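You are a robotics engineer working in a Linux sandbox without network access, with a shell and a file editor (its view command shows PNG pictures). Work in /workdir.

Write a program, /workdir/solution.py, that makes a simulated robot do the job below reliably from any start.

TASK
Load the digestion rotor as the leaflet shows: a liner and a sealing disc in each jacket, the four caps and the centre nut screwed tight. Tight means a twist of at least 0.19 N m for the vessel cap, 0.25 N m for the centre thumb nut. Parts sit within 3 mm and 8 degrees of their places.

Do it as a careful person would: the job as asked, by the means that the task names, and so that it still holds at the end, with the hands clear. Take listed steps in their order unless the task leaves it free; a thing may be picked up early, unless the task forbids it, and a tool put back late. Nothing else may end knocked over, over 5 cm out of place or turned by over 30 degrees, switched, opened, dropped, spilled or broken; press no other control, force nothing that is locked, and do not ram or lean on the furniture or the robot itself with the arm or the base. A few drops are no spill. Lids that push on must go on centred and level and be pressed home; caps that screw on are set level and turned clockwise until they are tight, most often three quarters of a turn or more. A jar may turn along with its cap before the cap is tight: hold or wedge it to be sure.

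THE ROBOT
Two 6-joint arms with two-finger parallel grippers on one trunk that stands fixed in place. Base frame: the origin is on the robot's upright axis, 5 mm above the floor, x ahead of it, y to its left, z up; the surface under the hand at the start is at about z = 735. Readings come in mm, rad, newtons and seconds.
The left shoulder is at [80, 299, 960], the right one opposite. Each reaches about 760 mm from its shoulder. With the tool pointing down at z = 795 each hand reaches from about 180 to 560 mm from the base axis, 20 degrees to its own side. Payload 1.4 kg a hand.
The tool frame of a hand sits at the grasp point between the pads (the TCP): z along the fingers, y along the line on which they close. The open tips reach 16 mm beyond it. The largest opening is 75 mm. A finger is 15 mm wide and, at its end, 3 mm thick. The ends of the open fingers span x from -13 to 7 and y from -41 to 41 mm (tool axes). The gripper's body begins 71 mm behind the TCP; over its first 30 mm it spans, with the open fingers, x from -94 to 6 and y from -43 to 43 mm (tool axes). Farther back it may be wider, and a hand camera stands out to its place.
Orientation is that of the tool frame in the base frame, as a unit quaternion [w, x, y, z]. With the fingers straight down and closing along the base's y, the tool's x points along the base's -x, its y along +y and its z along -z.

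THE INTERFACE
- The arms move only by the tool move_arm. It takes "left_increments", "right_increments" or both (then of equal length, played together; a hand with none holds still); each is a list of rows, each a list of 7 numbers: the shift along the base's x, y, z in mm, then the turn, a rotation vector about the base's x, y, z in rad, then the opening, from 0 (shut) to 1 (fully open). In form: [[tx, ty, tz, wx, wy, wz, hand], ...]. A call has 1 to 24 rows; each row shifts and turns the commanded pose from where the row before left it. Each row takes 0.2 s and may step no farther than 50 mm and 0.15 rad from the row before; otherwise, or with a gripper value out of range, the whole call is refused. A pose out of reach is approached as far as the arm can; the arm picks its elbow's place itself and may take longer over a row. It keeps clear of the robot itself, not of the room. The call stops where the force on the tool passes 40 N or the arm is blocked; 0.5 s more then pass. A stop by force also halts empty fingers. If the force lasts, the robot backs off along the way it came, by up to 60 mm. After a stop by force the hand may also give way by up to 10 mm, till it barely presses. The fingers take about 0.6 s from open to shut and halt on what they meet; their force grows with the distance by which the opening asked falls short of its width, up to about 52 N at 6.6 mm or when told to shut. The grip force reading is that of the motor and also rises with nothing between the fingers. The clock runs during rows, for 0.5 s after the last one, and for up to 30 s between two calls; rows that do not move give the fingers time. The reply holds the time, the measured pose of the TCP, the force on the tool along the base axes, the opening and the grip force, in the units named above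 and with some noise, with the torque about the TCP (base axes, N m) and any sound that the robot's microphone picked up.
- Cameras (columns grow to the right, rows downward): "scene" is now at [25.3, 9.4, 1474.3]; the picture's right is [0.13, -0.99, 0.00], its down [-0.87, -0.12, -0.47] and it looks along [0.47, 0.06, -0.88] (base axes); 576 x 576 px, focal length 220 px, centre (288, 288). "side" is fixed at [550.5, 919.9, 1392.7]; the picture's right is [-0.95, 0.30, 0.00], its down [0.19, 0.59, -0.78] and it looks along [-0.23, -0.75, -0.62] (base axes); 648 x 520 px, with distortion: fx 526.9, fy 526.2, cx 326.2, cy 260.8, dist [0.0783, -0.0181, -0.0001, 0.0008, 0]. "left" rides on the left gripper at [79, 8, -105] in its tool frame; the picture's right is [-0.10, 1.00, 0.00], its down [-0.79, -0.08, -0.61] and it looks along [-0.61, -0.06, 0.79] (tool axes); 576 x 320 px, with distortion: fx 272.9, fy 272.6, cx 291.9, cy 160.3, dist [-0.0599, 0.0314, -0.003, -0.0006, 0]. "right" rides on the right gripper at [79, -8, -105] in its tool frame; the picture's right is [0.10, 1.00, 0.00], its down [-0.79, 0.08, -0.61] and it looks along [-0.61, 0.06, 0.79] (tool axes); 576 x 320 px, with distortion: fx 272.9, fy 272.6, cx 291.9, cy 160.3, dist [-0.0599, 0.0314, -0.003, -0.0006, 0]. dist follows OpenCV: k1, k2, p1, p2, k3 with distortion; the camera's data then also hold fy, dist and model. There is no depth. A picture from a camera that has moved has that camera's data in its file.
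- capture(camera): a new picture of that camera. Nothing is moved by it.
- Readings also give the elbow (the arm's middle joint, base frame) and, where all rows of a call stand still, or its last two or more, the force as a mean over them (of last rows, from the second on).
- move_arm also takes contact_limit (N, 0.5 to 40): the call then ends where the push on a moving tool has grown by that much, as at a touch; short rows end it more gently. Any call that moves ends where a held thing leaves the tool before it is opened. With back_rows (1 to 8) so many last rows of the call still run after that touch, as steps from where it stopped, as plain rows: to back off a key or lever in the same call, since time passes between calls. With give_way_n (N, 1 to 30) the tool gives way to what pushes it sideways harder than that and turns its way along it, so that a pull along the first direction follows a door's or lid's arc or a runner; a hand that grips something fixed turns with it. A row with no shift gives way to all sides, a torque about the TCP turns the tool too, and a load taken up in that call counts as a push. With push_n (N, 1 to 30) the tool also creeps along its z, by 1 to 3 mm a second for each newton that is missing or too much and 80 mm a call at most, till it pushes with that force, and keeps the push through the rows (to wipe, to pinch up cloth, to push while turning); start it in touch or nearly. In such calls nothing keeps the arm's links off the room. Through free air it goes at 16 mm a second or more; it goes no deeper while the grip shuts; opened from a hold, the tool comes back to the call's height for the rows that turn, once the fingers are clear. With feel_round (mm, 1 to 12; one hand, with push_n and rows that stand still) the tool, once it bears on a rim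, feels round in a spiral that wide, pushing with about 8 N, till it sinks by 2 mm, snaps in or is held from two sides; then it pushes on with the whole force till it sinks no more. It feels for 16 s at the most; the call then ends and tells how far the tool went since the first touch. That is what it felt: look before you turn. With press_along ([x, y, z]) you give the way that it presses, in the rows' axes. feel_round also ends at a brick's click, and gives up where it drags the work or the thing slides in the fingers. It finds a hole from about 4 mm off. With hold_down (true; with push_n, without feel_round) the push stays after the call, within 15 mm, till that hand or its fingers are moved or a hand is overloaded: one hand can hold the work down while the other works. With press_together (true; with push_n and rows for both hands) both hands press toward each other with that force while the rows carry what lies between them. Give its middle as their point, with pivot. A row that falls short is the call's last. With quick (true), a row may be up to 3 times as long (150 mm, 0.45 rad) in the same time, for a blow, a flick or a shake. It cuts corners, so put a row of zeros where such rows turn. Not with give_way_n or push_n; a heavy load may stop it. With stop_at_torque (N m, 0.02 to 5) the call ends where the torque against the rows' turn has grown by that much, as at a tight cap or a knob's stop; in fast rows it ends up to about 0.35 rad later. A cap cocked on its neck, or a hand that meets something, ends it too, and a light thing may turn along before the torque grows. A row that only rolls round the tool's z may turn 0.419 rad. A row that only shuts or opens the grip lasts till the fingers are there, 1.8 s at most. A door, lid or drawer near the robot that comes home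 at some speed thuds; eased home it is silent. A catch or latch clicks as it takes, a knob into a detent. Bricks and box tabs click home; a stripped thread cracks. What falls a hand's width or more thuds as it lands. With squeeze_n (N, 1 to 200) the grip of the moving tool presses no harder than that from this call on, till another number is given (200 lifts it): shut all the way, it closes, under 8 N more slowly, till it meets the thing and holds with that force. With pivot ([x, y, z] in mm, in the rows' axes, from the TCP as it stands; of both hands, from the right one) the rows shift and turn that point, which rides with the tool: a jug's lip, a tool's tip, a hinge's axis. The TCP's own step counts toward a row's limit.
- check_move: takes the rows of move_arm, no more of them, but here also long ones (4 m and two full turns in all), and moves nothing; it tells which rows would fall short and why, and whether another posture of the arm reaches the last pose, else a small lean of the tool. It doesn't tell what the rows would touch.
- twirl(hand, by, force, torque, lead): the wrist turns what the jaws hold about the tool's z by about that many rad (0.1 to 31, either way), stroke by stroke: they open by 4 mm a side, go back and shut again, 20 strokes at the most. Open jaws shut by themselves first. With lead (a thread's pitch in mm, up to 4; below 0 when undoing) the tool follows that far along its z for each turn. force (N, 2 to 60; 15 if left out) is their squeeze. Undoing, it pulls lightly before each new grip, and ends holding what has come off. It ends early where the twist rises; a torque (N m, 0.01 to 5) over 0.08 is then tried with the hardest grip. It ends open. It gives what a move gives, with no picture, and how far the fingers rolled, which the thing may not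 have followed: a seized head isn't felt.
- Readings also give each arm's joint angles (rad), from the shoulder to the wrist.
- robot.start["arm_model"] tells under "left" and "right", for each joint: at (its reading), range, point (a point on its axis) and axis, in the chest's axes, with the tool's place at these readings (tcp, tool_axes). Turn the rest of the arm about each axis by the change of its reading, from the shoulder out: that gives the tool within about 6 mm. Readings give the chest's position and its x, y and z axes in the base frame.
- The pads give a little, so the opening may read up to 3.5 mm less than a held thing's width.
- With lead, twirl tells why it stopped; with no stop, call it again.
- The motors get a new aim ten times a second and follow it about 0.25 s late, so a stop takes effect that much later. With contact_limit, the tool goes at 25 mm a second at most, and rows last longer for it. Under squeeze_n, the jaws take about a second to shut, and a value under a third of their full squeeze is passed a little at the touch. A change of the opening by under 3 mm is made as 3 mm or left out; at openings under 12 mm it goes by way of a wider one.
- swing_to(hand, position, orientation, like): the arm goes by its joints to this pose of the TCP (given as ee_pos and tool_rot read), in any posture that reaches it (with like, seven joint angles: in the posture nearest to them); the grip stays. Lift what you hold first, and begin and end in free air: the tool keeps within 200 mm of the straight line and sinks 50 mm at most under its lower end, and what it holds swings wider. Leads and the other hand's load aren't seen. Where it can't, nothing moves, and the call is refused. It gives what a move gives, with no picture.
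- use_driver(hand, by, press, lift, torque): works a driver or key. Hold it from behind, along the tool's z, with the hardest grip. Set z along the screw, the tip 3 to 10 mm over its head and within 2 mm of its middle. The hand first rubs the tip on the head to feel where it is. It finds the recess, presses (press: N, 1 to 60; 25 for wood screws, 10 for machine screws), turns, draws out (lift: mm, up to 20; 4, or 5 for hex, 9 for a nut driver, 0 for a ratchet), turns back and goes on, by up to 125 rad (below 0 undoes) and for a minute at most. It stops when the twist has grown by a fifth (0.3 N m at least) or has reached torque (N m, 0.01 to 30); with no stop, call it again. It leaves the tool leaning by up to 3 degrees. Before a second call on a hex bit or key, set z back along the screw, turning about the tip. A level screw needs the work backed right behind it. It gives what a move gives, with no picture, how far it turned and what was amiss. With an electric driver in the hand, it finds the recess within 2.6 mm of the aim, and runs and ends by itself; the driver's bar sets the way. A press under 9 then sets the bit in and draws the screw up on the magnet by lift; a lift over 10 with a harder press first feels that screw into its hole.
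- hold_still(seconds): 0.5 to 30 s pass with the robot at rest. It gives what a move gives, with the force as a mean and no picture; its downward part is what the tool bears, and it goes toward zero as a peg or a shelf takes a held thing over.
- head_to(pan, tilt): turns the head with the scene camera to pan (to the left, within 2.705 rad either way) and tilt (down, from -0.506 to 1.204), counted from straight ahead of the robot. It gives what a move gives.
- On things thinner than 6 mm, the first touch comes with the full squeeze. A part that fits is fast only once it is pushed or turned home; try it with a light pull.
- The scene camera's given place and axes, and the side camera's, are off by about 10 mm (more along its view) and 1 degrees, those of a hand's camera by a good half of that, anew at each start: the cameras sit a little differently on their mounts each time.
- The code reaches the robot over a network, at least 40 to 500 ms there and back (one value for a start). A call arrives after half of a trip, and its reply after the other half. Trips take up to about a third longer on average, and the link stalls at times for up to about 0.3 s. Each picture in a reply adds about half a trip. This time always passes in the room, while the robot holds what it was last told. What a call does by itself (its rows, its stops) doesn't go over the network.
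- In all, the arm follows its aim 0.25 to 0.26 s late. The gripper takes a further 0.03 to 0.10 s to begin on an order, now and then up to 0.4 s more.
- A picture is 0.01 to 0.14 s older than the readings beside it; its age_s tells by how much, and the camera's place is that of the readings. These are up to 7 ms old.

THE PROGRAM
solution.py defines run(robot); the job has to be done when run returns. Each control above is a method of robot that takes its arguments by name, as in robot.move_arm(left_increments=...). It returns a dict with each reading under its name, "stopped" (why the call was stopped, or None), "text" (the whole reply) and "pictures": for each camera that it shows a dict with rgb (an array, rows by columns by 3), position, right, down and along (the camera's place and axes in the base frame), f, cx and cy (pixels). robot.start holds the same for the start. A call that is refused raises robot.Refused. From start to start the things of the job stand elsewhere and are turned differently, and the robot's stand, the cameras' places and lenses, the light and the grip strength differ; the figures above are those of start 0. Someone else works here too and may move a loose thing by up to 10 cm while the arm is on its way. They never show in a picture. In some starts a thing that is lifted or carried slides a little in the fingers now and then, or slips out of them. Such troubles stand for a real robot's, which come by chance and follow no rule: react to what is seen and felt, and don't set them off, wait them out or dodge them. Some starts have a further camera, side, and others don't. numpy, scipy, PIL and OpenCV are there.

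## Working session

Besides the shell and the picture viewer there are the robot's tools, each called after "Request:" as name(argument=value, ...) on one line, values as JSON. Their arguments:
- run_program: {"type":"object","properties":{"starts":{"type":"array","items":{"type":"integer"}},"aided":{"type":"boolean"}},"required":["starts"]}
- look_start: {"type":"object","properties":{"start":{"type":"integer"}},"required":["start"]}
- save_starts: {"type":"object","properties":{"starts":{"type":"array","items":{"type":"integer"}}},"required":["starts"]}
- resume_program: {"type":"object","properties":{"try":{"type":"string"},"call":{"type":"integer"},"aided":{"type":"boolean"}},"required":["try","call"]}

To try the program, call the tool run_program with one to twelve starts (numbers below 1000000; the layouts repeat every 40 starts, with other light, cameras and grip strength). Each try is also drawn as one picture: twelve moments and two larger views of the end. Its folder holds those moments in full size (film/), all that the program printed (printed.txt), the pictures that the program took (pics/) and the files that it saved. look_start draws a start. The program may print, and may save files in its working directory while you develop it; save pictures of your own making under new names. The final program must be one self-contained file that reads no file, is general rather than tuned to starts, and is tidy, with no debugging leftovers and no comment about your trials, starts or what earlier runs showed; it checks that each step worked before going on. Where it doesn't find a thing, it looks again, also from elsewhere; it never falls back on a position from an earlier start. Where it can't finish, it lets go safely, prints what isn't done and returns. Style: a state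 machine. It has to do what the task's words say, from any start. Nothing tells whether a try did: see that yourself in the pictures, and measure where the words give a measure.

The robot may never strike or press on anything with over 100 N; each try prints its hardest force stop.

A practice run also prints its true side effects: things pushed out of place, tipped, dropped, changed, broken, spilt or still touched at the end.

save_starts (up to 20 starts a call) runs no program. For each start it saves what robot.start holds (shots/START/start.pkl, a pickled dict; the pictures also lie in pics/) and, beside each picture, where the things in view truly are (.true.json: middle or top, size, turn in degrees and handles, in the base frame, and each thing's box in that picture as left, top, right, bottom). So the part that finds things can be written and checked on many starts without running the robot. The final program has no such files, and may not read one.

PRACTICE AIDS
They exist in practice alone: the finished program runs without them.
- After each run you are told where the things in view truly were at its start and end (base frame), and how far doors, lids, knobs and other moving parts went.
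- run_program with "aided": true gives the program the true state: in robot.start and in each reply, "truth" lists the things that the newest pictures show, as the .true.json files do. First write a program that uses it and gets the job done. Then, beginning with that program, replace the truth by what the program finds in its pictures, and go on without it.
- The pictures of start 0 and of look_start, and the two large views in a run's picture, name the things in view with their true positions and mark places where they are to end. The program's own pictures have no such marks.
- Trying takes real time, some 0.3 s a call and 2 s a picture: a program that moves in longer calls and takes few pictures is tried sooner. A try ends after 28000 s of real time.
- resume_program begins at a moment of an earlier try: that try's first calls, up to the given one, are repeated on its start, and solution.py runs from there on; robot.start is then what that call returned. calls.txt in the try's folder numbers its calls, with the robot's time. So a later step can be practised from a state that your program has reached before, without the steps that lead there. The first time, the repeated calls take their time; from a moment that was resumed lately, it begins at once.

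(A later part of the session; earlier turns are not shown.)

```bash
cd /workdir; cat src/60_plan.py src/70_arm.py
```

```text
# ---------------------------------------------------------------- keeping clear

class Clutter:
    """Whatever else stands on the bench, as far as a view from the head shows it."""
    STEP, CORNER, SHAPE = 8.0, np.array([60.0, -960.0, 0.0]), (120, 240, 44)

    def __init__(self, world, view):
        self.bench = world.bench
        smooth = cv2.GaussianBlur(view.rgb, (0, 0), 1.0) + 6
        light, warmth = smooth[..., 1], np.log(smooth[..., 0] / smooth[..., 2])
        known = view.mask_of(world.located(), 10)
        other = ((light < 78) | (light > 172) | (abs(warmth + 0.19) > 0.17)) & (known < 0.5)
        floor = (light > 150) & (warmth < 0.04)
        heights = np.arange(self.SHAPE[2]) * self.STEP
        cells = self.CORNER + self.bench.p + self.STEP * grid(*map(np.arange, self.SHAPE[:2]), [0])
        standing = np.flatnonzero(view.sample(other.astype(np.float32), view.project(cells)) > 0.5)
        pixels = view.project(cells[standing, None] + heights[:, None] * up(1))
        filled = np.where(heights < 100, view.sample(other.astype(np.float32), pixels, 1.0),
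                          view.sample((other & ~floor).astype(np.float32), pixels, 1.0)) > 0.5
        solid = np.zeros((len(cells), len(heights)), bool)
        solid[standing] = (np.cumsum(~filled, 1) <= heights / 60) & filled
        solid = ndimage.binary_opening(solid.reshape(self.SHAPE), np.ones((2, 2, 1)))
        self.field = self.STEP * (ndimage.distance_transform_edt(~solid) - ndimage.distance_transform_edt(solid))

    def distances(self, points):
        cells = np.clip(np.rint((points - self.bench.p - self.CORNER) / self.STEP), 0, np.array(self.SHAPE) - 1)
        return self.field[tuple(cells.astype(int).T)]


class Obstacles:
    """The things as upright columns, with the bench, the robot's chest plate and the clutter."""

    def __init__(self, world, without=()):
        self.bench_z, self.clutter = world.bench.p[2], world.clutter
        columns = [(0, 0, 60, 1500)]
        for thing in world.located():
            if thing in without or isinstance(thing.parent, Tool):
                continue
            (p, R), kind = thing.pose(), thing.kind
            if kind in (ROTOR, SHIELD):
                columns += [(*(p + R @ solid.at)[:2], solid.radius, p[2] + solid.top) for solid in kind.solids]
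            else:
                shares = (0.5,) if abs(R[2, 2]) > 0.98 else (0.2, 0.5, 0.8)
                top = thing.centre()[2] + abs(R[2, 2]) * kind.height / 2 + norm(R[:2, 2]) * kind.radius
                columns += [(*(p + R[:, 2] * kind.height * share)[:2], kind.radius, top) for share in shares]
        self.columns = np.array(columns, float)

    def clearance(self, points):
        """Distance from the nearest of the points to the nearest thing, up to 60 mm."""
        low, high = points.min(0), points.max(0)
        x, y, radius, top = self.columns.T
        near = (np.hypot(x - np.clip(x, low[0], high[0]), y - np.clip(y, low[1], high[1])) < radius + 60) & (top + 60 > low[2])
        least = 60.0
        if low[0] < CHEST_PLATE[1][0] + 60:
            least = min(least, np.maximum(CHEST_PLATE[0] - points, points - CHEST_PLATE[1]).max(1).min())
        if near.any():
            points = points[points[:, 2] < top[near].max() + 60]
            beside = np.hypot(points[:, :1] - x[near], points[:, 1:2] - y[near]) - radius[near]
            above = points[:, 2:] - top[near]
            least = min(least, np.where((beside > 0) & (above > 0), np.hypot(beside, above), np.maximum(beside, above)).min())
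        return float(least)

    def room(self, points):
        """Distances to the things, the bench and the clutter."""
        return np.array([self.clearance(points), points[:, 2].min() - self.bench_z,
                         self.clutter.distances(points).min() if self.clutter else 60.0])


def carried_points(part):
    """Points on a held part, in the tool frame."""
    rims = [circle(solid.radius, z, 24 if solid.radius > 40 else 10) for solid in part.kind.solids
            for z in np.linspace(solid.bottom, solid.top, 2 + int((solid.top - solid.bottom) / 15))]
    rims += [circle(radius, 0, 16) for radius in np.arange(12, part.kind.radius - 15, 16)]
    return np.vstack(rims) @ part.R.T + part.p


def between(a, b, shift, turn):
    """Joint angles from a to b, without a, in steps that move the TCP no more than this."""
    poses = [forward(q) for q in np.linspace(a, b, 7)]
    pace = max(max(norm(p1 - p0) / shift, norm(rotv(R1 @ R0.T)) / turn) for (p0, R0), (p1, R1) in zip(poses, poses[1:]))
    count = max(1, math.ceil(max(6 * pace, abs(b - a).max() / (2 * turn))))
    return list(np.linspace(a, b, count + 1)[1:])


def route(tool, goal, shape, obstacles):
    """Corners, in joint angles, of a way to the goal that keeps the hand and its load clear."""
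    start, margin = tool.q, np.array([30.0, 30.0, 20.0])

    def place(q):
        p, R = tool.pose_at(q)
        return shape @ R.T + p

    def raised(q, height):
        p, R = tool.pose_at(q)
        rise = max(0.0, obstacles.bench_z + height - p[2])
        straight = tool.solve(p + up(rise), R)
        if joint_margin(straight) > 0.05 and abs(straight - q).max() < 0.8:
            return straight
        return q - np.eye(6)[1] * rise / max(300.0, apart(p, ARM_BASE[tool.side]))

    ends = [(place(q), obstacles.room(place(q))) for q in (start, goal)]

    def shortfall(corners, enough):
        worst = 0.0
        for a, b in zip([start] + corners, corners):
            for q in between(a, b, 14, 0.12):
                points = place(q)
                needed = np.min([margin] + [room - 3 + 0.15 * norm(points[0] - end[0]) for end, room in ends], 0)
                worst = max(worst, ((needed - obstacles.room(points)) * [1, 1, 0.4]).max())
                if worst >= enough:
                    return worst
        return worst

    ways = [[goal]] + [[raised(start, height), raised(goal, height), goal] for height in range(110, 400, 35)]
    chance = np.random.default_rng(0)
    for height in np.tile([180, 240, 300], 8):
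        a, b = raised(start, height), raised(goal, height)
        detour = (a + b) / 2 + [0, -0.2, 0.2, 0, 0, 0] + chance.normal(0, 0.2, 6)
        ways.append([a, np.clip(detour, JOINT_LOW + 0.1, JOINT_HIGH - 0.1), b, goal])
    best, least = None, math.inf
    for corners in ways:
        lacking = shortfall(corners, least)
        if lacking < least:
            best, least = corners, lacking
        if least < 3:
            break
    return best


# ---------------------------------------------------------------- choosing grasps

YAW_STEP = PI / 24
YAWS = np.arange(48) * YAW_STEP
TILTS = np.arange(0.0, 1.15, 0.1)
HOVER = 42.0
SIGHT_LINE = np.linspace([79, 0, -105], [12, 0, 5], 10)

# The hand, tilt and yaw to take a part by, and its seat or else a spot on the bench.
# laying: the tool's axes at that spot, if the part cannot be stood upright there.
Plan = namedtuple('Plan', 'cost part side tilt yaw seat spot laying', defaults=(None, None, None))


def pick_gap(kind):
    return kind.width + 20


def release_gap(kind):
    return kind.width + 10


def grip_place(part):
    """The point of a part that is to come between the fingertips."""
    (p, R), kind = part.pose(), part.kind
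    return p + R[:, 2] * (kind.grip if R[2, 2] > -0.7 else max(kind.body.bottom + 2, kind.height / 2))


def posture_cost(tool, p, R, shape, obstacles, rise):
    """How awkward it is to come straight down by the rise to this pose; infinite if it cannot be done."""
    q = tool.solve(p, R)
    if joint_margin(q) < 0.03:
        return math.inf
    margin = min(joint_margin(q), joint_margin(tool.solve(p + up(rise), R)))
    if margin < 0.03:
        return math.inf
    points = shape @ R.T + p
    things, bench, clutter = obstacles.room(points)
    least = min(things, points[shape[:, 2] < -30, 2].min() - obstacles.bench_z)
    if least < 2.5 or bench < -1:
        return math.inf
    blind = obstacles.clearance(SIGHT_LINE @ R.T + p) < 6
    return (max(0, 16 - least) / 5) ** 2 + min(12, (max(0, 16 - clutter) / 8) ** 2) + 2 * blind + \
        (max(0, 0.25 - margin) / 0.12) ** 2 + 0.5 * q[4] ** 4 + 0.15 * q[5] ** 2


def posture_costs(world, point, gap, obstacles, rise, tilts=TILTS, yaws=YAWS):
    """The cost of having a point between the fingertips, by hand, tilt and yaw."""
    costs, shape = np.full((2, len(tilts), len(yaws)), math.inf), hand_points(gap)
    for s, t, y in np.ndindex(costs.shape):
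        offset = point - ARM_BASE[SIDES[s]]
        if norm(offset[:2]) < 560 + 290 * abs(tilts[t]) and abs(wrap(yaws[y] - bearing(offset))) < 2.6:
            R = tool_axes(yaws[y], tilts[t])
            costs[s, t, y] = posture_cost(world.tools[SIDES[s]], point - R @ GRIP_POINT, R, shape, obstacles, rise)
    return costs


def best_pair(taking, putting, turn=None):
    """Cheapest hand, tilt and yaw to take a part by; turn is what it must be turned by, up to sixths of a turn."""
    if turn is None:
        later = putting.min(2, keepdims=True)
    else:
        first, sixth = math.floor(turn / YAW_STEP), len(YAWS) // 6
        putting = np.maximum(putting, np.roll(putting, -1, 2))
        later = np.min([np.roll(putting, -first - sixth * k, 2) for k in range(6)], 0)
    total = taking + later + 4 * (TILTS[:, None] - 0.4) ** 2
    s, t, y = np.unravel_index(total.argmin(), total.shape)
    return total.min(), SIDES[s], TILTS[t], YAWS[y]


def free_spots(world, part, count):
    """A few places of the bench, well apart and best first, where the part may be set down."""
    spots = grid(np.arange(250, 560, 15), np.arange(-480, 481, 15), [world.bench.p[2]])
    x, y, radius, _ = Obstacles(world, [part]).columns.T
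    space = np.minimum((np.hypot(spots[:, :1] - x, spots[:, 1:2] - y) - radius).min(1), world.clutter.distances(spots))
    space = space - part.kind.radius
    merit = np.where(space > 25, np.minimum(space, 70) - 0.1 * np.hypot(spots[:, 0] - 350, spots[:, 1]), -math.inf)
    chosen = []
    while len(chosen) < count and merit.max() > -math.inf:
        chosen.append(spots[merit.argmax()])
        merit[norm(spots - chosen[-1]) < 90] = -math.inf
    return chosen


def bench_costs(world, part, point, tilts=TILTS, yaws=YAWS):
    return posture_costs(world, point, pick_gap(part.kind), Obstacles(world, [part]), HOVER, tilts, yaws)


def plan_righting(world, part):
    """How to set a fallen part down a quarter turn nearer to upright, or else so that this can be done next."""
    kind, axis, quarter = part.kind, part.pose()[1][:, 2], 16
    tilts, yaws, lying = np.arange(-11, 14) * PI / 2 / quarter, YAWS[::2], axis[2] > -0.7
    first_yaws = bearing(axis) + np.array([0, PI]) if lying else yaws
    taking = bench_costs(world, part, grip_place(part), tilts, first_yaws)
    plans = [Plan(math.inf, part, None, 0, 0)]
    for spot in free_spots(world, part, 5):
        flat = bench_costs(world, part, spot + up(kind.radius), tilts, yaws)
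        standing = bench_costs(world, part, spot + up(kind.grip), tilts, yaws).min(2)
        standing = np.pad(standing, ((0, 0), (quarter, quarter)), constant_values=math.inf)
        raised = standing[:, 2 * quarter:], standing[:, :-2 * quarter]
        onward = [(flat + costs[..., None]).min((0, 1)) for costs in raised]
        onward = [np.minimum(onward[way], np.roll(onward[1 - way], len(yaws) // 2)) for way in (0, 1)]
        for s, t, y in np.argwhere(taking < math.inf):
            plan = Plan(taking[s, t, y], part, SIDES[s], tilts[t], first_yaws[y], None, spot)
            if lying:
                plans.append(plan._replace(cost=plan.cost + raised[y][s, t]))
            for end, way in [(t, y)] if lying else [(t + quarter, 0), (t - quarter, 1)]:
                if 0 <= end < len(tilts):
                    costs = flat[s, end] + onward[way]
                    plans.append(plan._replace(cost=plan.cost + costs.min() + 4, laying=tool_axes(yaws[costs.argmin()], tilts[end])))
    return min(plans, key=lambda plan: plan.cost)


def longest_run(flags):
    """First index and length of the longest run of true flags round a circle."""
    best, length = (0, 0), 0
    for index, flag in enumerate(np.tile(flags, 2)):
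        length = length + 1 if flag else 0
        if length > best[1]:
            best = (index - length + 1, length)
    return best


def viewing_angles(world, sides, target, skew):
    """A hand and its joint angles to look at a point, past the fingertips, from a safe distance."""
    obstacles, sight, shape = Obstacles(world), np.array([-0.36, 0.0, 0.93]), hand_points(FULL_GAP)
    choices = grid(range(len(sides)), np.arange(-4, 5) * 0.4, np.arange(-2, 4) * 0.2 + 0.1, (270, 320, 380))
    costs = abs(choices - [0, skew, 0.3, 270]) @ [0.7, 1, 1.5, 0.006]
    for index, turn, tilt, distance in choices[np.argsort(costs)]:
        side = sides[int(index)]
        R = tool_axes(bearing(target - ARM_BASE[side]) + turn, tilt)
        p = target - R @ (distance * sight + world.cameras[side].p)
        q = world.tools[side].solve(p, R)
        if joint_margin(q) > 0.08 and (obstacles.room(shape @ R.T + p) > [45, 120, 30]).all() and \
                obstacles.clearance(target - np.linspace(110, distance, 8)[:, None] * (R @ sight)) > 0:
            return side, q
    return None, None


# ---------------------------------------------------------------- moving

class Stopped(Exception):
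    """A move ended early."""


class Arm:
    """Moves one arm along joint angles, aiming ahead of each joint by what its friction holds back."""

    def __init__(self, robot, world, side):
        self.robot, self.world, self.side, self.tool = robot, world, side, world.tools[side]
        self.given_mount = world.cameras[side].mean()
        self.rest = np.array([0.9 if side == 'left' else -0.9, -0.1, 1.6, 1.3, 0.0, 0.0])
        self.command, self.aim = self.tool.q, self.tool.q
        self.friction = np.array([4, 13, 7, 7, 8, 5.5]) * 1e-3
        self.command_doubt = np.full(6, 0.005 ** 2)
        self.gap = FULL_GAP
        self.reply = robot.start

    def held(self):
        return next((part for part in self.world.parts if part.parent is self.tool), None)

    def read(self, q):
        self.tool.move(q, np.tanh((self.command - q) / 0.002))

    def send(self, commands, gap=None, **options):
        """Aim the motors at joint angles, a row each or more where a step is long; then move the fingers."""
        pace = 3 if options.get('quick') else 1
        steps = [(q, self.gap) for a, b in zip([self.command] + commands, commands)
                 for q in between(a, b, 46 * pace, 0.14 * pace)]
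        steps += [] if gap is None else [(commands[-1], gap)]
        for first in range(0, len(steps), 24):
            rows, (p0, R0) = [], forward(self.command)
            for command, self.gap in steps[first:first + 24]:
                p, R = forward(command)
                rows.append([round(float(value), 6) for value in (*(p - p0), *rotv(R @ R0.T), self.gap / FULL_GAP)])
                p0, R0 = p, R
            self.reply = self.robot.move_arm(**{self.side + '_increments': rows}, **options)
            q, stopped = read_angles(self.side, self.reply), self.reply['stopped']
            self.command, self.tool.gap = q if stopped else command, self.reply[self.side + '_finger_gap']
            self.read(q)
            if stopped:
                self.aim, self.command_doubt = q, np.full(6, 0.012 ** 2)
                raise Stopped(stopped)

    def follow(self, path, free=True, **options):
        """Go through the joint angles. In free air, learn from where the joints come to rest."""
        path = np.array(path)
        self.aim = path[-1]
        path = np.where(abs(path - self.tool.q).max(0) < 0.002, self.tool.q, path)
        commands, heading, last = [], np.zeros(6), self.tool.q
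        for q in path:
            moved = abs(q - last) > 0.0015
            heading, last = np.where(moved, np.sign(q - last), heading), np.where(moved, q, last)
            commands.append(q + self.friction * heading)
        speed = abs(np.diff([self.tool.q, *path], axis=0)[-2:]).max(0)
        self.send(commands, **options)
        if free:
            error = np.clip(self.aim - self.tool.q, -0.025, 0.025) * abs(heading)
            noise = 0.003 ** 2 + (0.08 * speed) ** 2
            doubt = self.command_doubt + 0.0005 ** 2
            self.friction = np.clip(self.friction + 0.0008 ** 2 / (doubt + noise) * error * heading, 0.001, 0.03)
            self.command = self.command - doubt / (doubt + noise) * error
            self.command_doubt = np.where(heading, doubt * noise / (doubt + noise), doubt)

    def travel(self, goal):
        """Go to joint angles through free air."""
        held = self.held()
        shape = hand_points(max(self.gap, self.tool.gap))[::2]
        shape = np.vstack([shape, carried_points(held)]) if held else shape
        path = [self.tool.q]
        for corner in route(self.tool, goal, shape, Obstacles(self.world)):
            path += between(path[-1], corner, 34, 0.11)
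        self.follow(path[1:-1] + [(path[-2] + 3 * goal) / 4, goal])

    def reach(self, p, R):
        goal = self.tool.solve(p, R)
        if joint_margin(goal) <= 0:
            raise Stopped('the pose is out of reach')
        self.travel(goal)

    def glide(self, *legs, free=True):
        """Go along straight lines; each leg is a place, its axes and the length of a row."""
        path, (p0, R0) = [], self.tool.pose_at(self.aim)
        for p, R, step in legs:
            turn = rotv(R @ R0.T)
            count = max(1, math.ceil(max(norm(p - p0), 150 * norm(turn)) / step))
            path += [self.tool.solve(p0 + (p - p0) * k / count, rotm(turn * k / count) @ R0) for k in range(1, count + 1)]
            p0, R0 = p, R
        path = [q for q in path if joint_margin(q) > 0]
        if path:
            self.follow(self.allow_for_play(path), free)

    def allow_for_play(self, path):
        """The readings at which the joints, coming from where they are, are truly on the path."""
        slack = self.tool.errors[2]
        ahead = np.array(path) - self.tool.q - slack * self.tool.play
        return path - slack * np.where(abs(ahead) > 0.002, np.sign(ahead), self.tool.play)

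    def rise(self, height, step=12.0):
        p, R = self.tool.pose()
        self.aim = self.tool.q + self.tool.errors[2] * self.tool.play
        self.glide((p + up(min(height, 10)), R, 5), (p + up(height), R, step))

    def off_by(self, p, R, point):
        """How far a point of the tool frame is from where this pose would put it; height counts for less."""
        at, axes = self.tool.pose()
        return norm((at + axes @ point - p - R @ point) * [1, 1, 0.5])

    def settle(self, p, R, point, tolerance):
        for _ in range(2):
            if self.off_by(p, R, point) > tolerance:
                self.glide((p, R, 5))

    def grip(self, gap):
        """Move the fingers, with the motors aimed where the joints are."""
        self.send([self.tool.q], gap)

    def park(self):
        if abs(self.tool.q - self.rest).max() > 0.1:
            self.travel(self.rest)

    def look(self):
        picture = self.robot.capture(camera=self.side)['pictures'][self.side]
        eye, axes = picture_pose(picture)
        R = axes @ self.given_mount[1].T
        q = inverse(eye - R @ self.given_mount[0] - ARM_BASE[self.side], R)
        if q is not None and abs(q - self.tool.q).max() < 0.05:
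            self.read(q)
        return self.world.observe(self.side, picture)
```

```bash
cd /workdir; cat src/80_job.py; cat dev/dbg.py dev/hook.py
```

```text
# ---------------------------------------------------------------- the job

# A place for one part: the thing that takes it, and the foot of the seated part in that thing's frame.
Seat = namedtuple('Seat', 'kind base foot')
Thread = namedtuple('Thread', 'pitch length torque')
THREADS = {CAP.name: Thread(2.5, 7.5, 0.19), NUT.name: Thread(1.25, 7.6, 0.25)}


class Job:
    """The state machine: each state is a method that returns the next state."""

    def __init__(self, robot):
        self.robot, self.world = robot, World(robot.start)
        self.arms = {side: Arm(robot, self.world, side) for side in SIDES}
        self.arm = self.arms['left']
        self.plan = None
        self.tight = set()
        self.found = 0              # how many things the last search left located
        self.setbacks = Counter()   # by part and state

    def run(self):
        state = self.survey
        while state:
            try:
                state = state()
            except (Stopped, self.robot.Refused) as trouble:
                print('A move did not go through:', trouble)
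                state = self.recover if self.may_retry(None, 'move', 40) else self.report

    # ---- looking

    def use(self, side):
        if side != self.arm.side:
            self.arm.park()
        self.arm = self.arms[side]
        return self.arm

    def glance(self):
        return self.world.observe('scene', self.robot.capture(camera='scene')['pictures']['scene'])

    def overview(self):
        for arm in self.arms.values():
            arm.park()
        return self.glance()

    def look_at(self, target, skew=0.0, sides=None):
        sides = sides or sorted(SIDES, key=lambda side: side != self.arm.side)
        side, q = viewing_angles(self.world, sides, target, skew)
        if side is None:
            return None
        arm = self.use(side)
        arm.gap = FULL_GAP
        arm.travel(q)
        return arm.look()

    def dismiss(self, part):
        self.world.dismissed += [] if part.certain else [(part.kind, part.centre())]
        part.parent = None

    def find_in(self, view):
        """Find missing parts in a view, and look more closely at those that may be something else."""
        if view is None:
            return
        self.world.find_missing(view)
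        for part in self.world.parts:
            for skew in (0, 0.8):
                if part.parent is self.world.bench and not part.certain:
                    self.look_at(part.centre(), skew)
            if part.parent is self.world.bench and not part.certain:
                self.dismiss(part)

    # ---- planning

    def may_retry(self, part, step, limit):
        self.setbacks[part, step] += 1
        return self.setbacks[part, step] <= limit

    def seated(self, kind, base=None):
        return [part for part in self.world.parts
                if part.kind is kind and isinstance(part.parent, Thing) and base in (None, part.parent)]

    def open_seats(self, kind):
        rotor = self.world.rotor
        if kind is JACKET:
            return [Seat(kind, rotor, socket + up(kind.seat)) for socket in SOCKETS
                    if all(apart(socket, jacket.p) > 20 for jacket in self.seated(JACKET))]
        bases, floor = ([rotor], 0) if kind.count == 1 else (self.seated(JACKET), JACKET.seat)
        return [Seat(kind, base, up(kind.seat - floor)) for base in bases if not self.seated(kind, base)]

    def around(self, kind, base):
        """The obstacles for a hand that works on a part of this kind: all but the stack that the part is on."""
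        if base is self.world.rotor:
            return Obstacles(self.world, [] if kind is JACKET else [base] + self.seated(kind))
        return Obstacles(self.world, [base] + [part for part in self.world.parts if part.parent is base])

    @staticmethod
    def place_of(seat):
        p, R = seat.base.pose()
        mouth = p + R @ (seat.foot + up(seat.kind.entry - seat.kind.seat))
        return mouth - up(seat.kind.entry - seat.kind.seat)

    def make_plan(self, parts, seats):
        """The cheapest way to bring one of the upright parts to one of the seats, if need be by way of the bench."""
        world, kind = self.world, parts[0].kind
        taking = [bench_costs(world, part, grip_place(part)) + self.setbacks[part, 'grasp'] for part in parts]
        putting = [posture_costs(world, self.place_of(seat) + up(kind.grip), release_gap(kind),
                                 self.around(kind, seat.base), kind.entry - kind.seat + 22) for seat in seats]
        plans = []
        for part, take in zip(parts, taking):
            turn = bearing(world.rotor.R[:, 0]) - bearing(part.R[:, 0]) if part.flats_known else None
            for seat, put in zip(seats, putting):
                cost, side, tilt, yaw = best_pair(take, put, turn)
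                plans.append(Plan(cost + (side != self.arm.side), part, side, tilt, yaw, seat))
        if min(plan.cost for plan in plans) > 8:
            part, take = min(zip(parts, taking), key=lambda pair: pair[1].min())
            for spot in free_spots(world, part, 5):
                relay = bench_costs(world, part, spot + up(kind.grip))
                cost, side, tilt, yaw = best_pair(take, relay)
                onward = min(best_pair(relay, put)[0] for put in putting)
                plans.append(Plan(cost + onward + 4, part, side, tilt, yaw, None, spot))
        return min(plans, key=lambda plan: plan.cost)

    def holding_pose(self, foot, yaw):
        """The pose of the tool, at this yaw, that holds its part upright with the foot there."""
        part = self.arm.held()
        R = tool_axes(0, math.atan2(-part.R[0, 2], -part.R[2, 2]))
        swing = np.cross(R @ part.R[:, 2], up(1))
        R = rz(yaw) @ rotm(unit(swing) * lean(R @ part.R)) @ R
        return foot - R @ part.p, R

    def matching_yaw(self, yaw):
        """The nearest yaw of the tool at which a held jacket's flats match the sockets'."""
        part = self.arm.held()
        if part.kind is not JACKET or not self.plan.seat:
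            return yaw
        flats = self.holding_pose(np.zeros(3), yaw)[1] @ part.R[:, 0]
        return yaw + wrap(bearing(self.world.rotor.R[:, 0]) - bearing(flats), PI / 3)

    def best_holding_yaw(self, foot, obstacles, rise):
        shape = hand_points(release_gap(self.arm.held().kind))
        yaws = {round(wrap(self.matching_yaw(yaw)), 4) for yaw in YAWS}
        cost, yaw = min((posture_cost(self.arm.tool, *self.holding_pose(foot, yaw), shape, obstacles, rise), yaw)
                        for yaw in yaws)
        return yaw if cost < math.inf else None

    def over_seat(self, height):
        return self.holding_pose(self.place_of(self.plan.seat) + up(height), self.matching_yaw(self.plan.yaw))

    def height_over_seat(self):
        return self.plan.part.pose()[0][2] - self.place_of(self.plan.seat)[2]

    def touched(self, base, hard=1.0):
        self.world.rotor.loosen(hard * np.array([.5, .5, 0, 0, 0, .01]))
        if base is not self.world.rotor:
            base.loosen([.2, .2, 0, .012, .012, .02])

    # ---- states

    def survey(self):
        """Find everything from above, then learn each arm's errors by looking at the rotor."""
        world = self.world
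        for side in SIDES:
            world.fit_fingers(world.view(side, self.robot.start['pictures'][side]))
        view = self.overview()
        world.find_missing(view)
        world.clutter = Clutter(world, view)
        if world.rotor.parent is None:
            return self.finish
        for side in ('right', 'left'):
            for skew in (0.8, -0.8):
                self.look_at(world.rotor.pose()[0] + up(30), skew, [side])
        return self.search

    def search(self):
        """Look for what is missing: from the head, then from the hands, beginning where it was last known."""
        world = self.world
        if world.missing() or not all(part.certain for part in world.located()):
            for _ in range(3):
                dismissed = len(world.dismissed)
                self.find_in(self.overview())
                if len(world.dismissed) == dismissed:
                    break
        spots = list(grid((200, 340, 480, 620), np.arange(-630, 631, 180), [world.bench.p[2] + 15]))
        spot = self.plan.part.centre() if self.plan else np.array([200.0, 450.0, 0.0])
        while spots and world.missing():
            spot = spots.pop(int(np.argmin([apart(other, spot) + 2 * other[0] * (not self.plan) for other in spots])))
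            self.find_in(self.look_at(spot))
        self.found = len(world.located())
        return self.choose

    def choose(self):
        """Take the leaflet's next step."""
        world = self.world
        self.glance()
        if len(world.located()) < self.found:
            return self.search
        for kind in LEAFLET_ORDER:
            slack = [part for part in self.seated(kind) if kind.name in THREADS and part not in self.tight]
            if slack:
                self.plan = self.plan._replace(part=slack[0])
                return self.screw
            seats = self.open_seats(kind)
            if not seats:
                continue
            parts = [part for part in world.loose(kind) if self.setbacks[part, 'grasp'] < 10]
            upright = [part for part in parts if part.upright()]
            plans = [self.make_plan(upright, seats)] if upright else []
            if not plans or plans[0].cost == math.inf:
                plans = [plan_righting(world, part) for part in parts if part not in upright]
            plans = [plan for plan in plans if plan.cost < math.inf]
            if not plans:
                break
            self.plan = min(plans, key=lambda plan: plan.cost)
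            return self.approach
        return self.finish

    def approach(self):
        """Bring the open hand over the part and look at it closely."""
        plan, part = self.plan, self.plan.part
        arm = self.use(plan.side)
        expected, R = grip_place(part), tool_axes(plan.yaw, plan.tilt)
        arm.gap = pick_gap(part.kind)
        arm.reach(expected + up(HOVER) - R @ GRIP_POINT, R)
        part.loosen([2, 2, 0, 0, 0, 0])
        view = arm.look()
        if part.seen_in is not view:
            self.dismiss(part)
            self.world.find_missing(view)
        if part.seen_in is not view or apart(grip_place(part), expected) > 12:
            self.setbacks[part, 'grasp'] += 1
            return self.choose
        if part.kind is JACKET and plan.seat and not part.flats_known:
            self.world.find_flats(view, part)
            self.plan = self.make_plan([part], self.open_seats(JACKET))
            if self.plan[2:5] != plan[2:5]:
                return self.approach if self.plan.cost < math.inf else self.choose
        return self.grasp

    def grasp(self):
        """Lower the fingers round the part, check that it is between them, shut them and lift."""
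        arm, part, kind = self.arm, self.plan.part, self.plan.part.kind
        self.setbacks[part, 'grasp'] += 1
        expected, R = grip_place(part), tool_axes(self.plan.yaw, self.plan.tilt)
        arm.glide((expected + up(24) - R @ GRIP_POINT, R, 10), (expected - R @ GRIP_POINT, R, 6))
        view = arm.look()
        if part.seen_in is not view or apart(grip_place(part), expected) > 8:
            arm.rise(HOVER)
            return self.choose
        if kind is JACKET and part.parent is self.world.bench:
            self.world.find_flats(view, part)
        arm.settle(grip_place(part) - R @ GRIP_POINT, R, GRIP_POINT, 1.8)
        p, axes = part.pose_in(arm.tool)
        arm.grip(0)
        if abs(arm.tool.gap - kind.width) > 4:
            arm.grip(pick_gap(kind))
            arm.rise(HOVER)
            return self.choose
        p[1] -= (p + axes[:, 2] * kind.grip)[1]
        part.put(arm.tool, p, axes, [1.2, .4, 1.2, .015, .03, .03], GRIP_POINT)
        arm.rise(40)
        return self.carry if self.plan.seat else self.set_down

    def set_down(self):
        """Put the held part on a free spot, to take it again in a better way."""
        world, arm, part, laying = self.world, self.arm, self.arm.held(), self.plan.laying
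        spots = ([] if self.plan.spot is None else [self.plan.spot]) + free_spots(world, part, 12)
        self.plan = self.plan._replace(seat=None)
        for spot in spots:
            yaw = self.best_holding_yaw(spot, Obstacles(world), HOVER)
            if yaw is not None or laying is not None:
                break
        else:
            spot, laying = part.centre(), arm.tool.pose()[1]

        def pose(height):
            place = np.r_[spot[:2], world.bench.p[2] + height]
            if laying is None:
                return self.holding_pose(place, yaw)
            points = carried_points(part) @ laying.T
            return place - np.r_[points[:, :2].mean(0), points[:, 2].min()], laying

        arm.reach(*pose(30))
        arm.look()
        arm.glide((*pose(8), 10), (*pose(-2), 3), free=False)
        p, R = part.pose_in(world.bench)
        arm.grip(pick_gap(part.kind))
        if laying is None:
            p, R = p * [1, 1, 0], rz(bearing(R[:, 0]))
        part.put(world.bench, p, R, [3, 3, .2, .003, .003, .1])
        arm.rise(HOVER)
        arm.look()
        return self.choose

    def carry(self):
        arm, seat, kind = self.arm, self.plan.seat, self.plan.part.kind
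        rise = kind.entry - kind.seat + 22
        yaw = self.best_holding_yaw(self.place_of(seat), self.around(kind, seat.base), rise)
        if yaw is None:
            return self.set_down
        self.plan = self.plan._replace(yaw=yaw)
        arm.reach(*self.over_seat(rise))
        return self.align

    def align(self):
        """Look at the held part and its seat together, and bring the one just over the other."""
        arm, part = self.arm, self.plan.part
        height = part.kind.entry - part.kind.seat + 5
        for count in range(4):
            arm.look()
            if count and arm.off_by(*self.over_seat(height), part.p) < 1.3:
                break
            arm.settle(*self.over_seat(height), part.p, 1.3)
        return self.insert

    def insert(self):
        """Lower the part into its seat; if it does not go in, lift it and aim again."""
        arm, part, seat = self.arm, self.plan.part, self.plan.seat
        entry = part.kind.entry - part.kind.seat
        arm.glide((*self.over_seat(max(-4, entry - 11)), 2.5), free=False)
        if entry > 8 and self.height_over_seat() < entry - 4.5:
            arm.glide((*self.over_seat(-3), 6), free=False)
        self.touched(seat.base)
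        if self.height_over_seat() < min(0.6 * entry, 7):
            return self.release
        arm.rise(entry + 9 - self.height_over_seat(), 6)
        return self.align if self.may_retry(part, 'insert', 6) else self.finish

    def release(self):
        """Let go, and check that the part sits in its seat."""
        arm, part, seat = self.arm, self.plan.part, self.plan.seat
        R = part.pose_in(seat.base)[1]
        arm.grip(release_gap(part.kind))
        part.put(seat.base, seat.foot, rz(bearing(R[:, 0])), [.4, .4, 1.5, .012, .012, .04])
        arm.rise(30)
        arm.look()
        return self.choose

    def screw(self):
        """Turn a cap or the nut clockwise, stroke by stroke, until it is tight."""
        world, part, kind = self.world, self.plan.part, self.plan.part.kind
        thread = THREADS[kind.name]
        lowest = np.r_[part.pose()[0][:2], world.bench.p[2] + kind.seat - thread.length + kind.grip]
        costs = posture_costs(world, lowest, release_gap(kind), self.around(kind, part.parent), 35)
        choices = []
        for s, t in np.ndindex(costs.shape[:2]):
            first, count = longest_run(costs[s, t] < 7)
            if count > 2:
                mean = np.roll(costs[s, t], -first)[:count].mean()
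                choices.append((60 / (count - 1) + 0.4 * mean + 0.5 * (SIDES[s] != self.arm.side), s, t, first, count))
        _, s, t, first, count = min(choices)
        arm, tilt, low, high = self.use(SIDES[s]), TILTS[t], first * YAW_STEP, (first + count - 1) * YAW_STEP
        full, turned = 2 * PI * thread.length / thread.pitch, 0.0
        print('stroke', arm.side, tilt, low, high)

        def pose(yaw, rise=0.0):
            R = tool_axes(yaw, tilt)
            return grip_place(part) + up(rise - 1) - R @ GRIP_POINT, R

        def arc(start, end, step, rise=0.0):
            yaws = np.linspace(start, end, math.ceil(abs(end - start) / step) + 1)[1:]
            return [arm.tool.solve(*pose(yaw, rise)) for yaw in yaws]

        arm.gap = release_gap(kind)
        arm.reach(*pose((low + high) / 2, 28))
        arm.look()
        yaw = (low + high) / 2
        arm.glide((*pose(yaw), 6))
        while turned < full + 8:
            arm.follow(arc(yaw, high, 0.3), quick=True)
            self.touched(part.parent)
            arm.look()
            arm.settle(*pose(high), GRIP_POINT, 2.5)
            arm.grip(0)
            late = turned + high - low > full - 1.5
            try:
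                arm.follow(arc(high, low, 0.07 if late else 0.22, -1.5), free=False, quick=not late, stop_at_torque=0.3)
            except Stopped:
                print('stop', turned + wrap(high - tool_yaw(arm.tool.pose()[1]) - 2) + 2, full)
                self.tight.add(part)
            yaw = high - (wrap(high - tool_yaw(arm.tool.pose()[1]) - 2) + 2)
            part.p = part.p - up((min(full, turned + high - yaw) - min(full, turned)) * thread.pitch / (2 * PI))
            turned += high - yaw
            arm.grip(release_gap(kind))
            if part in self.tight:
                break
        arm.rise(30)
        self.touched(part.parent, 5)
        part.loosen([0, 0, 1.5, 0, 0, 0])
        arm.look()
        return self.choose if part in self.tight else self.finish

    def recover(self):
        """After a move has ended early, back away and find out how things stand."""
        arm, part = self.arm, self.arm.held()
        if part and arm.tool.gap > part.kind.width - 6:
            arm.rise(40)
            return self.carry if self.plan.seat else self.set_down
        if part:
            part.put(None, *part.pose(), np.zeros(6))
        arm.grip(FULL_GAP - 15)
        arm.rise(40)
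        return self.choose

    def finish(self):
        """Put down what is held and take the hands away."""
        if self.arm.held():
            self.set_down()
        for arm in self.arms.values():
            arm.park()
        return self.report

    def report(self):
        undone = ['%d x %s not in place' % (kind.count - len(self.seated(kind)), kind.name)
                  for kind in LEAFLET_ORDER if len(self.seated(kind)) < kind.count]
        undone += ['a %s not tight' % part.kind.name for part in self.seated(CAP) + self.seated(NUT) if part not in self.tight]
        print('Not done: ' + ', '.join(undone) if undone else 'The rotor is loaded; the caps and the nut are tight.')


def run(robot):
    Job(robot).run()
"""drawing helpers (development only)"""
import numpy as np, cv2
def overlay(S, W, view, sc=2):
    im=cv2.resize(np.clip(view.rgb,0,255).astype(np.uint8),None,fx=sc,fy=sc,interpolation=cv2.INTER_CUBIC)
    scene=W.located(); labels=[]
    hand=view.camera.parent is not W.head
    outs=[S.Outline.of_thing(view,t,scene) for t in scene if (t.centre()-view.eye)@view.axes[:,2]>20]
    if hand: outs.append(S.Outline.of_fingers(view,view.camera.parent))
    for o in outs:
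        if len(o.points)<1: continue
        o.search(2); px=S.Outline.trace(view,o.frame,o.points,o.tangents)[1]; good=(o.trust>0.15)&(abs(o.misses())<1.3)
        for u,g in zip(px,good): cv2.circle(im,tuple(int(round((v+.5)*sc*16-8)) for v in u),12,(0,255,0) if g else (255,0,255),-1,cv2.LINE_AA,4)
        if hasattr(o.frame,'kind'): labels.append((px.mean(0)*sc,'%s%d%s'%(o.frame.kind.name.split()[-1][0],100*o.support(),'!' if o.frame.seen_in is not view else '')))
    if hand: im=np.ascontiguousarray(im[::-1,::-1])
    for u,t in labels:
        if hand: u=np.array(im.shape[1::-1])-u
        cv2.putText(im,t,(int(u[0])+8,int(u[1])-8),0,.4,(255,255,0),1,cv2.LINE_AA)
    return im
NAMES={'pressure jacket':'jacket','sample liner':'liner','sealing disc':'sealing disc','vessel cap':'cap','rotor shield':'shield'}


# ================= development hooks (not part of the final program)
import sys, os, time, pickle, traceback, types
np.set_printoptions(precision=1, suppress=True, linewidth=220)
_G = types.SimpleNamespace(**globals())
class Spy:
    def __init__(s, r, n=0): s.r, s.start, s.Refused, s.n, s.t, s.truth, s.job = r, r.start, r.Refused, n, 0, None, None
    def __getattr__(s, name):
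        def call(**kw):
            s.n += 1; d = getattr(s.r, name)(**kw); s.t = d.get('time_s', s.t)
            if name == 'capture': s.truth = d.get('truth')
            else:
                k = 'left' if 'left_increments' in kw else 'right'; rows = kw.get(k + '_increments', [])
                a = s.job.arms[k]; q = read_angles(k, d)
                print('     #%d %s %s n%d t%.0f' % (s.n, name[:4], k[0], len(rows), s.t), 'p', np.array(d[k + '_ee_pos']), 'e', forward(q)[0] - forward(a.aim)[0], np.rint((q - a.aim) * 1e3).astype(int), 'F', np.rint(d[k + '_force']).astype(int), 'Tz', d[k + '_wrist_torque'][2], 'gap', d[k + '_finger_gap'], *['%s=%s' % i for i in kw.items() if 'incr' not in i[0]])
                for ln in d['text'].split('\n'):
                    if not ln.startswith(('time_s', 'left_', 'right_', 'chest', 'head', 'left joints', 'right joints')): print('   |', ln[:260])
            return d
        return call
def _short(t): return t.kind.name.split()[-1][0]
_fails = []
def _hook(spy):
    conf, fm = World.confirm, World.find_missing
    def confirm(W, v, t):
        r = conf(W, v, t)
        if r is False: _fails.append(t)
        return r
    def find_missing(W, v):
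        before = W.located(); t0 = time.process_time(); fm(W, v)
        print('      found', *['%s%s s%.2f lean%.0f' % (t.kind.name, t.p.round(), t.support, np.degrees(lean(t.R))) for t in W.located() if t not in before], 'missing', [k.name for k in W.missing()], 'cpu%.1f' % (time.process_time() - t0))
        cv2.imwrite('v%04d.jpg' % spy.n, overlay(_G, W, v, 1.5)[..., ::-1])
    World.confirm, World.find_missing = confirm, find_missing
    obs = World.observe
    def observe(W, name, picture, *a, **k):
        t0 = time.process_time()
        if SNAP: _save(spy, 'o%04d' % spy.n, (name, picture, a, k, spy.truth))
        before = W.located(); _fails.clear(); v = obs(W, name, picture, *a, **k)
        print('   #%d look %s cpu%.1f' % (spy.n, name, time.process_time() - t0), 'bench %.1f' % W.bench.p[2], 'rotor', W.rotor.p[:2], '%.3f' % bearing(W.rotor.R[:, 0]),
              *['%s%d' % (_short(t), 100 * t.support) for t in W.located() if t.seen_in is v], *['!%s%s' % (_short(t), t.p[:2].round()) for t in _fails], *['GONE %s' % _short(t) for t in before if not t.parent])
        for t in W.parts:
            if isinstance(t.parent, Tool): print('      held', t.p + t.R[:, 2] * t.kind.grip - GRIP_POINT, 'lean %.1f' % np.degrees(lean(t.pose()[1])), 'sup %.2f' % t.support)
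        part = spy.job.plan and spy.job.plan.part
        if part and isinstance(part.parent, Thing): print('      seated', part.p, 'lean %.1f' % np.degrees(lean(part.pose()[1])), 'sup %.2f' % part.support)
        if spy.truth and part and part.parent:
            c = [t for t in spy.truth if NAMES.get(t['name']) == part.kind.name and norm(t['centre'] - part.centre()) < 30]
            if c: print('      truth', c[0]['centre'], c[0]['centre'] - part.centre(), 'yaw', c[0]['yaw'], '%.1f' % wrap(c[0]['yaw'] - np.degrees(bearing(part.pose()[1][:, 0])), 60), 'tilt', c[0]['tilt'])
        cv2.imwrite('v%04d.jpg' % spy.n, overlay(_G, W, v, 1.5)[..., ::-1])
        return v
    World.observe = observe
def _save(spy, name, extra):
    class P(pickle.Pickler):
        def persistent_id(s, o):
            if o is spy: return 'robot'
            if isinstance(o, View): return 'view'
            if isinstance(o, Clutter):
                if not hasattr(o, 'saved'): o.saved = True; np.save('clutter.npy', o.field.astype(np.int16))
                return 'clutter'
            if isinstance(o, Kind): return 'kind:' + o.name
            if isinstance(o, type) and globals().get(o.__name__) is o and o.__module__ == __name__: return 'class:' + o.__name__
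    with open('snaps.pkl', 'ab') as f:
        import io; b = io.BytesIO(); j = spy.job
        for a in j.arms.values(): a.reply = {k: v for k, v in a.reply.items() if k != 'pictures'}
        P(b).dump((j, extra)); pickle.dump((name, b.getvalue()), f)
def _load(folder, name, spy):
    import io
    class U(pickle.Unpickler):
        def persistent_load(s, k):
            if k == 'robot': return spy
            if k == 'view': return 'old view'
            if k == 'clutter':
                c = Clutter.__new__(Clutter); c.field = np.load(folder + '/clutter.npy').astype(float); return c
            if k.startswith('kind:'): return next(x for x in LEAFLET_ORDER + (ROTOR,) if x.name == k[5:])
            return globals()[k[6:]]
    with open(folder + '/snaps.pkl', 'rb') as f:
        while True:
            n, b = pickle.load(f)
            if n == name: break
    j, extra = U(io.BytesIO(b)).load()
    if j.world.clutter: j.world.clutter.bench = j.world.bench
    return j, extra
class _Quit(BaseException): pass
def run(robot):
    out = sys.stdout; sys.stdout = open('out.txt', 'w', buffering=1); T0 = time.time()
    spy = Spy(robot); _hook(spy); first = None
    if RESUME:
        spy.n = RESUME[1]; job, first = _load('/workdir/runs/' + RESUME[0], 's%04d' % RESUME[1], spy)
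        fresh = Job.__new__(Job)
    else: job = Job(spy)
    spy.job = job; depth = [0]; counts = {}
    def wrap_state(name):
        f = getattr(Job, name)
        def g(self):
            p = self.plan; counts[name] = counts.get(name, 0) + 1
            print('== #%d t%.0f w%.0f' % (spy.n, spy.t, time.time() - T0), name, *(() if not p or name == 'choose' else (p.part.kind.name, self.world.parts.index(p.part), p.part.pose()[0], p.side, 'cost %.1f tilt %.2f yaw %.2f' % (p.cost, p.tilt, wrap(p.yaw)), p.spot if p.spot is not None else '')))
            _save(spy, 's%04d' % spy.n, name)
            if eval(UNTIL): raise _Quit
            return f(self)
        g.__name__ = name; setattr(Job, name, g)
    names = list(Job.__dict__); 
    for name in names[names.index('survey'):]:
        if callable(Job.__dict__[name]) and Job.__dict__[name].__code__.co_argcount == 1: wrap_state(name)
    if first: Job.survey = getattr(Job, RESUME[2] if len(RESUME) > 2 else first)
    try: job.run()
    except _Quit: print('quit')
    except Exception: traceback.print_exc(file=sys.stdout); print(traceback.format_exc()[-400:], file=out)
    print('t%.0f w%.0f n%d' % (spy.t, time.time() - T0, spy.n), [len(job.seated(k)) for k in LEAFLET_ORDER], len(job.tight), *['%s%d' % (k[:6], v) for k, v in counts.items()], file=out)
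    print('friction', [a.friction * 1e3 for a in job.arms.values()], 'errors', *[t.errors * 1e3 for t in job.world.tools.values()], sep='\n')
    sys.stdout = out
```

```bash
cd /workdir; cat dev/rp.py dev/u5.py dev/u2.py mont.py; ls runs/019_start0 | head -20; ls runs/019_start0/pics | head
```

```text
import os; os.environ['OMP_NUM_THREADS']='1'; os.environ['OPENBLAS_NUM_THREADS']='1'
import hooked as S, pickle, io, sys, glob
from hooked import *
from PIL import Image
def snaps(run, kind='o', only=None):
    folder=glob.glob('/workdir/runs/'+run)[0]
    class U(pickle.Unpickler):
        def persistent_load(s,k):
            if k=='robot': return None
            if k=='view': return 'old view'
            if k=='clutter':
                c=Clutter.__new__(Clutter); c.field=np.load(folder+'/clutter.npy',mmap_mode='r'); return c
            if k.startswith('kind:'): return next(x for x in LEAFLET_ORDER+(ROTOR,) if x.name==k[5:])
            return getattr(S,k[6:])
    with open(folder+'/snaps.pkl','rb') as f:
        while True:
            try: n,b=pickle.load(f)
            except EOFError: return
            if n[0] in kind and (only is None or int(n[1:]) in only):
                j,e=U(io.BytesIO(b)).load()
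                if j.world.clutter: j.world.clutter.bench=j.world.bench
                yield int(n[1:]),j,e
def save(ims,cols,f='/workdir/v/a.png'):
    h=max(i.shape[0] for i in ims); w=max(i.shape[1] for i in ims)
    ims=[np.pad(i,((0,h-i.shape[0]),(0,w-i.shape[1]),(0,0))) for i in ims]
    while len(ims)%cols: ims.append(0*ims[0])
    Image.fromarray(np.vstack([np.hstack(ims[i:i+cols]) for i in range(0,len(ims),cols)])).save(f)
def crop(W,v,t,sc=5,size=(90,150),gamma=.7):
    im=overlay(S,W,v,sc); c=v.project(t.centre())
    if v.camera.parent is not W.head: c=np.array([v.width,v.height])-1-c
    im=np.pad(im,((500,500),(500,500),(0,0))); x,y=(c*sc).astype(int)+500
    return (255*(im[y-size[1]*sc//2:y+size[1]*sc//2,x-size[0]*sc//2:x+size[0]*sc//2]/255)**gamma).astype(np.uint8)
from rp import *
ims=[]
size=eval(sys.argv[1]); sc=int(sys.argv[2]); cols=int(sys.argv[3])
for a in sys.argv[4:]:
    run,ns=a.split(':')
    for n,j,(name,pic,a_,k,truth) in snaps(run,only=[int(x) for x in ns.split(',')]):
        W=j.world; v=W.observe(name,pic,*a_,**k); t=j.plan.part
        ims.append(crop(W,v,t,sc,size) if size else overlay(S,W,v,sc))
        c=[u for u in truth or [] if NAMES.get(u['name'])==t.kind.name and norm(u['centre']-t.centre())<130]
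        print(n,t.kind.name,'%.2f'%t.support,t.centre(),np.degrees(lean(t.pose()[1])).round(1),np.degrees(bearing(t.pose()[1][:,0])).round(1),[(u['centre'],u['yaw'],u['tilt']) for u in c])
save(ims,cols)
from rp import *
def raw(j,name,pic,t,sc=5,size=(110,170),gamma=.7):
    v=j.world.view(name,pic); c=v.project(t.centre())
    im=cv2.resize(np.clip(v.rgb,0,255).astype(np.uint8),None,fx=sc,fy=sc,interpolation=cv2.INTER_CUBIC)[::-1,::-1]
    c=np.array([v.width,v.height])-1-c
    im=np.pad(im,((600,600),(600,600),(0,0))); x,y=(c*sc).astype(int)+600
    return (255*(im[y-size[1]*sc//2:y+size[1]*sc//2,x-size[0]*sc//2:x+size[0]*sc//2]/255)**gamma).astype(np.uint8)
if __name__=='__main__':
    ims=[]
    size=eval(sys.argv[1]); sc=int(sys.argv[2]); cols=int(sys.argv[3])
    for a in sys.argv[4:]:
        run,ns=a.split(':')
        for n,j,(name,pic,_,k,truth) in snaps(run,only=[int(x) for x in ns.split(',')]):
            ims.append(raw(j,name,pic,j.plan.part,sc,size))
    save(ims,cols)
import sys
from PIL import Image, ImageDraw
def mont(files, out, cols=2, scale=1.6, flip=True):
    ims=[]
    for f in files:
        im=Image.open(f).convert('RGB')
        if flip and ('left' in f or 'right' in f): im=im.rotate(180)
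        im=im.resize((int(im.width*scale),int(im.height*scale)),Image.LANCZOS)
        ImageDraw.Draw(im).text((3,3),f.split('/')[-1],fill=(255,255,0))
        ims.append(im)
    w=max(i.width for i in ims); h=max(i.height for i in ims)
    rows=(len(ims)+cols-1)//cols
    W=Image.new('RGB',(w*min(cols,len(ims)),h*rows))
    for k,im in enumerate(ims): W.paste(im,((k%cols)*w,(k//cols)*h))
    W.save(out)
if __name__=='__main__':
    mont(sys.argv[4:], sys.argv[1], int(sys.argv[2]), float(sys.argv[3]))
calls.txt
clutter.npy
film
film.png
out.txt
pics
printed.txt
snaps.pkl
solution.py
v0003.jpg
v0006.jpg
v0008.jpg
v0012.jpg
v0014.jpg
v0016.jpg
v0018.jpg
v0021.jpg
v0023.jpg
v0025.jpg
v0026.jpg
000_left.json
000_left.png
000_right.json
000_right.png
000_scene.json
000_scene.png
000_side.json
000_side.png
004_scene.json
004_scene.png
```

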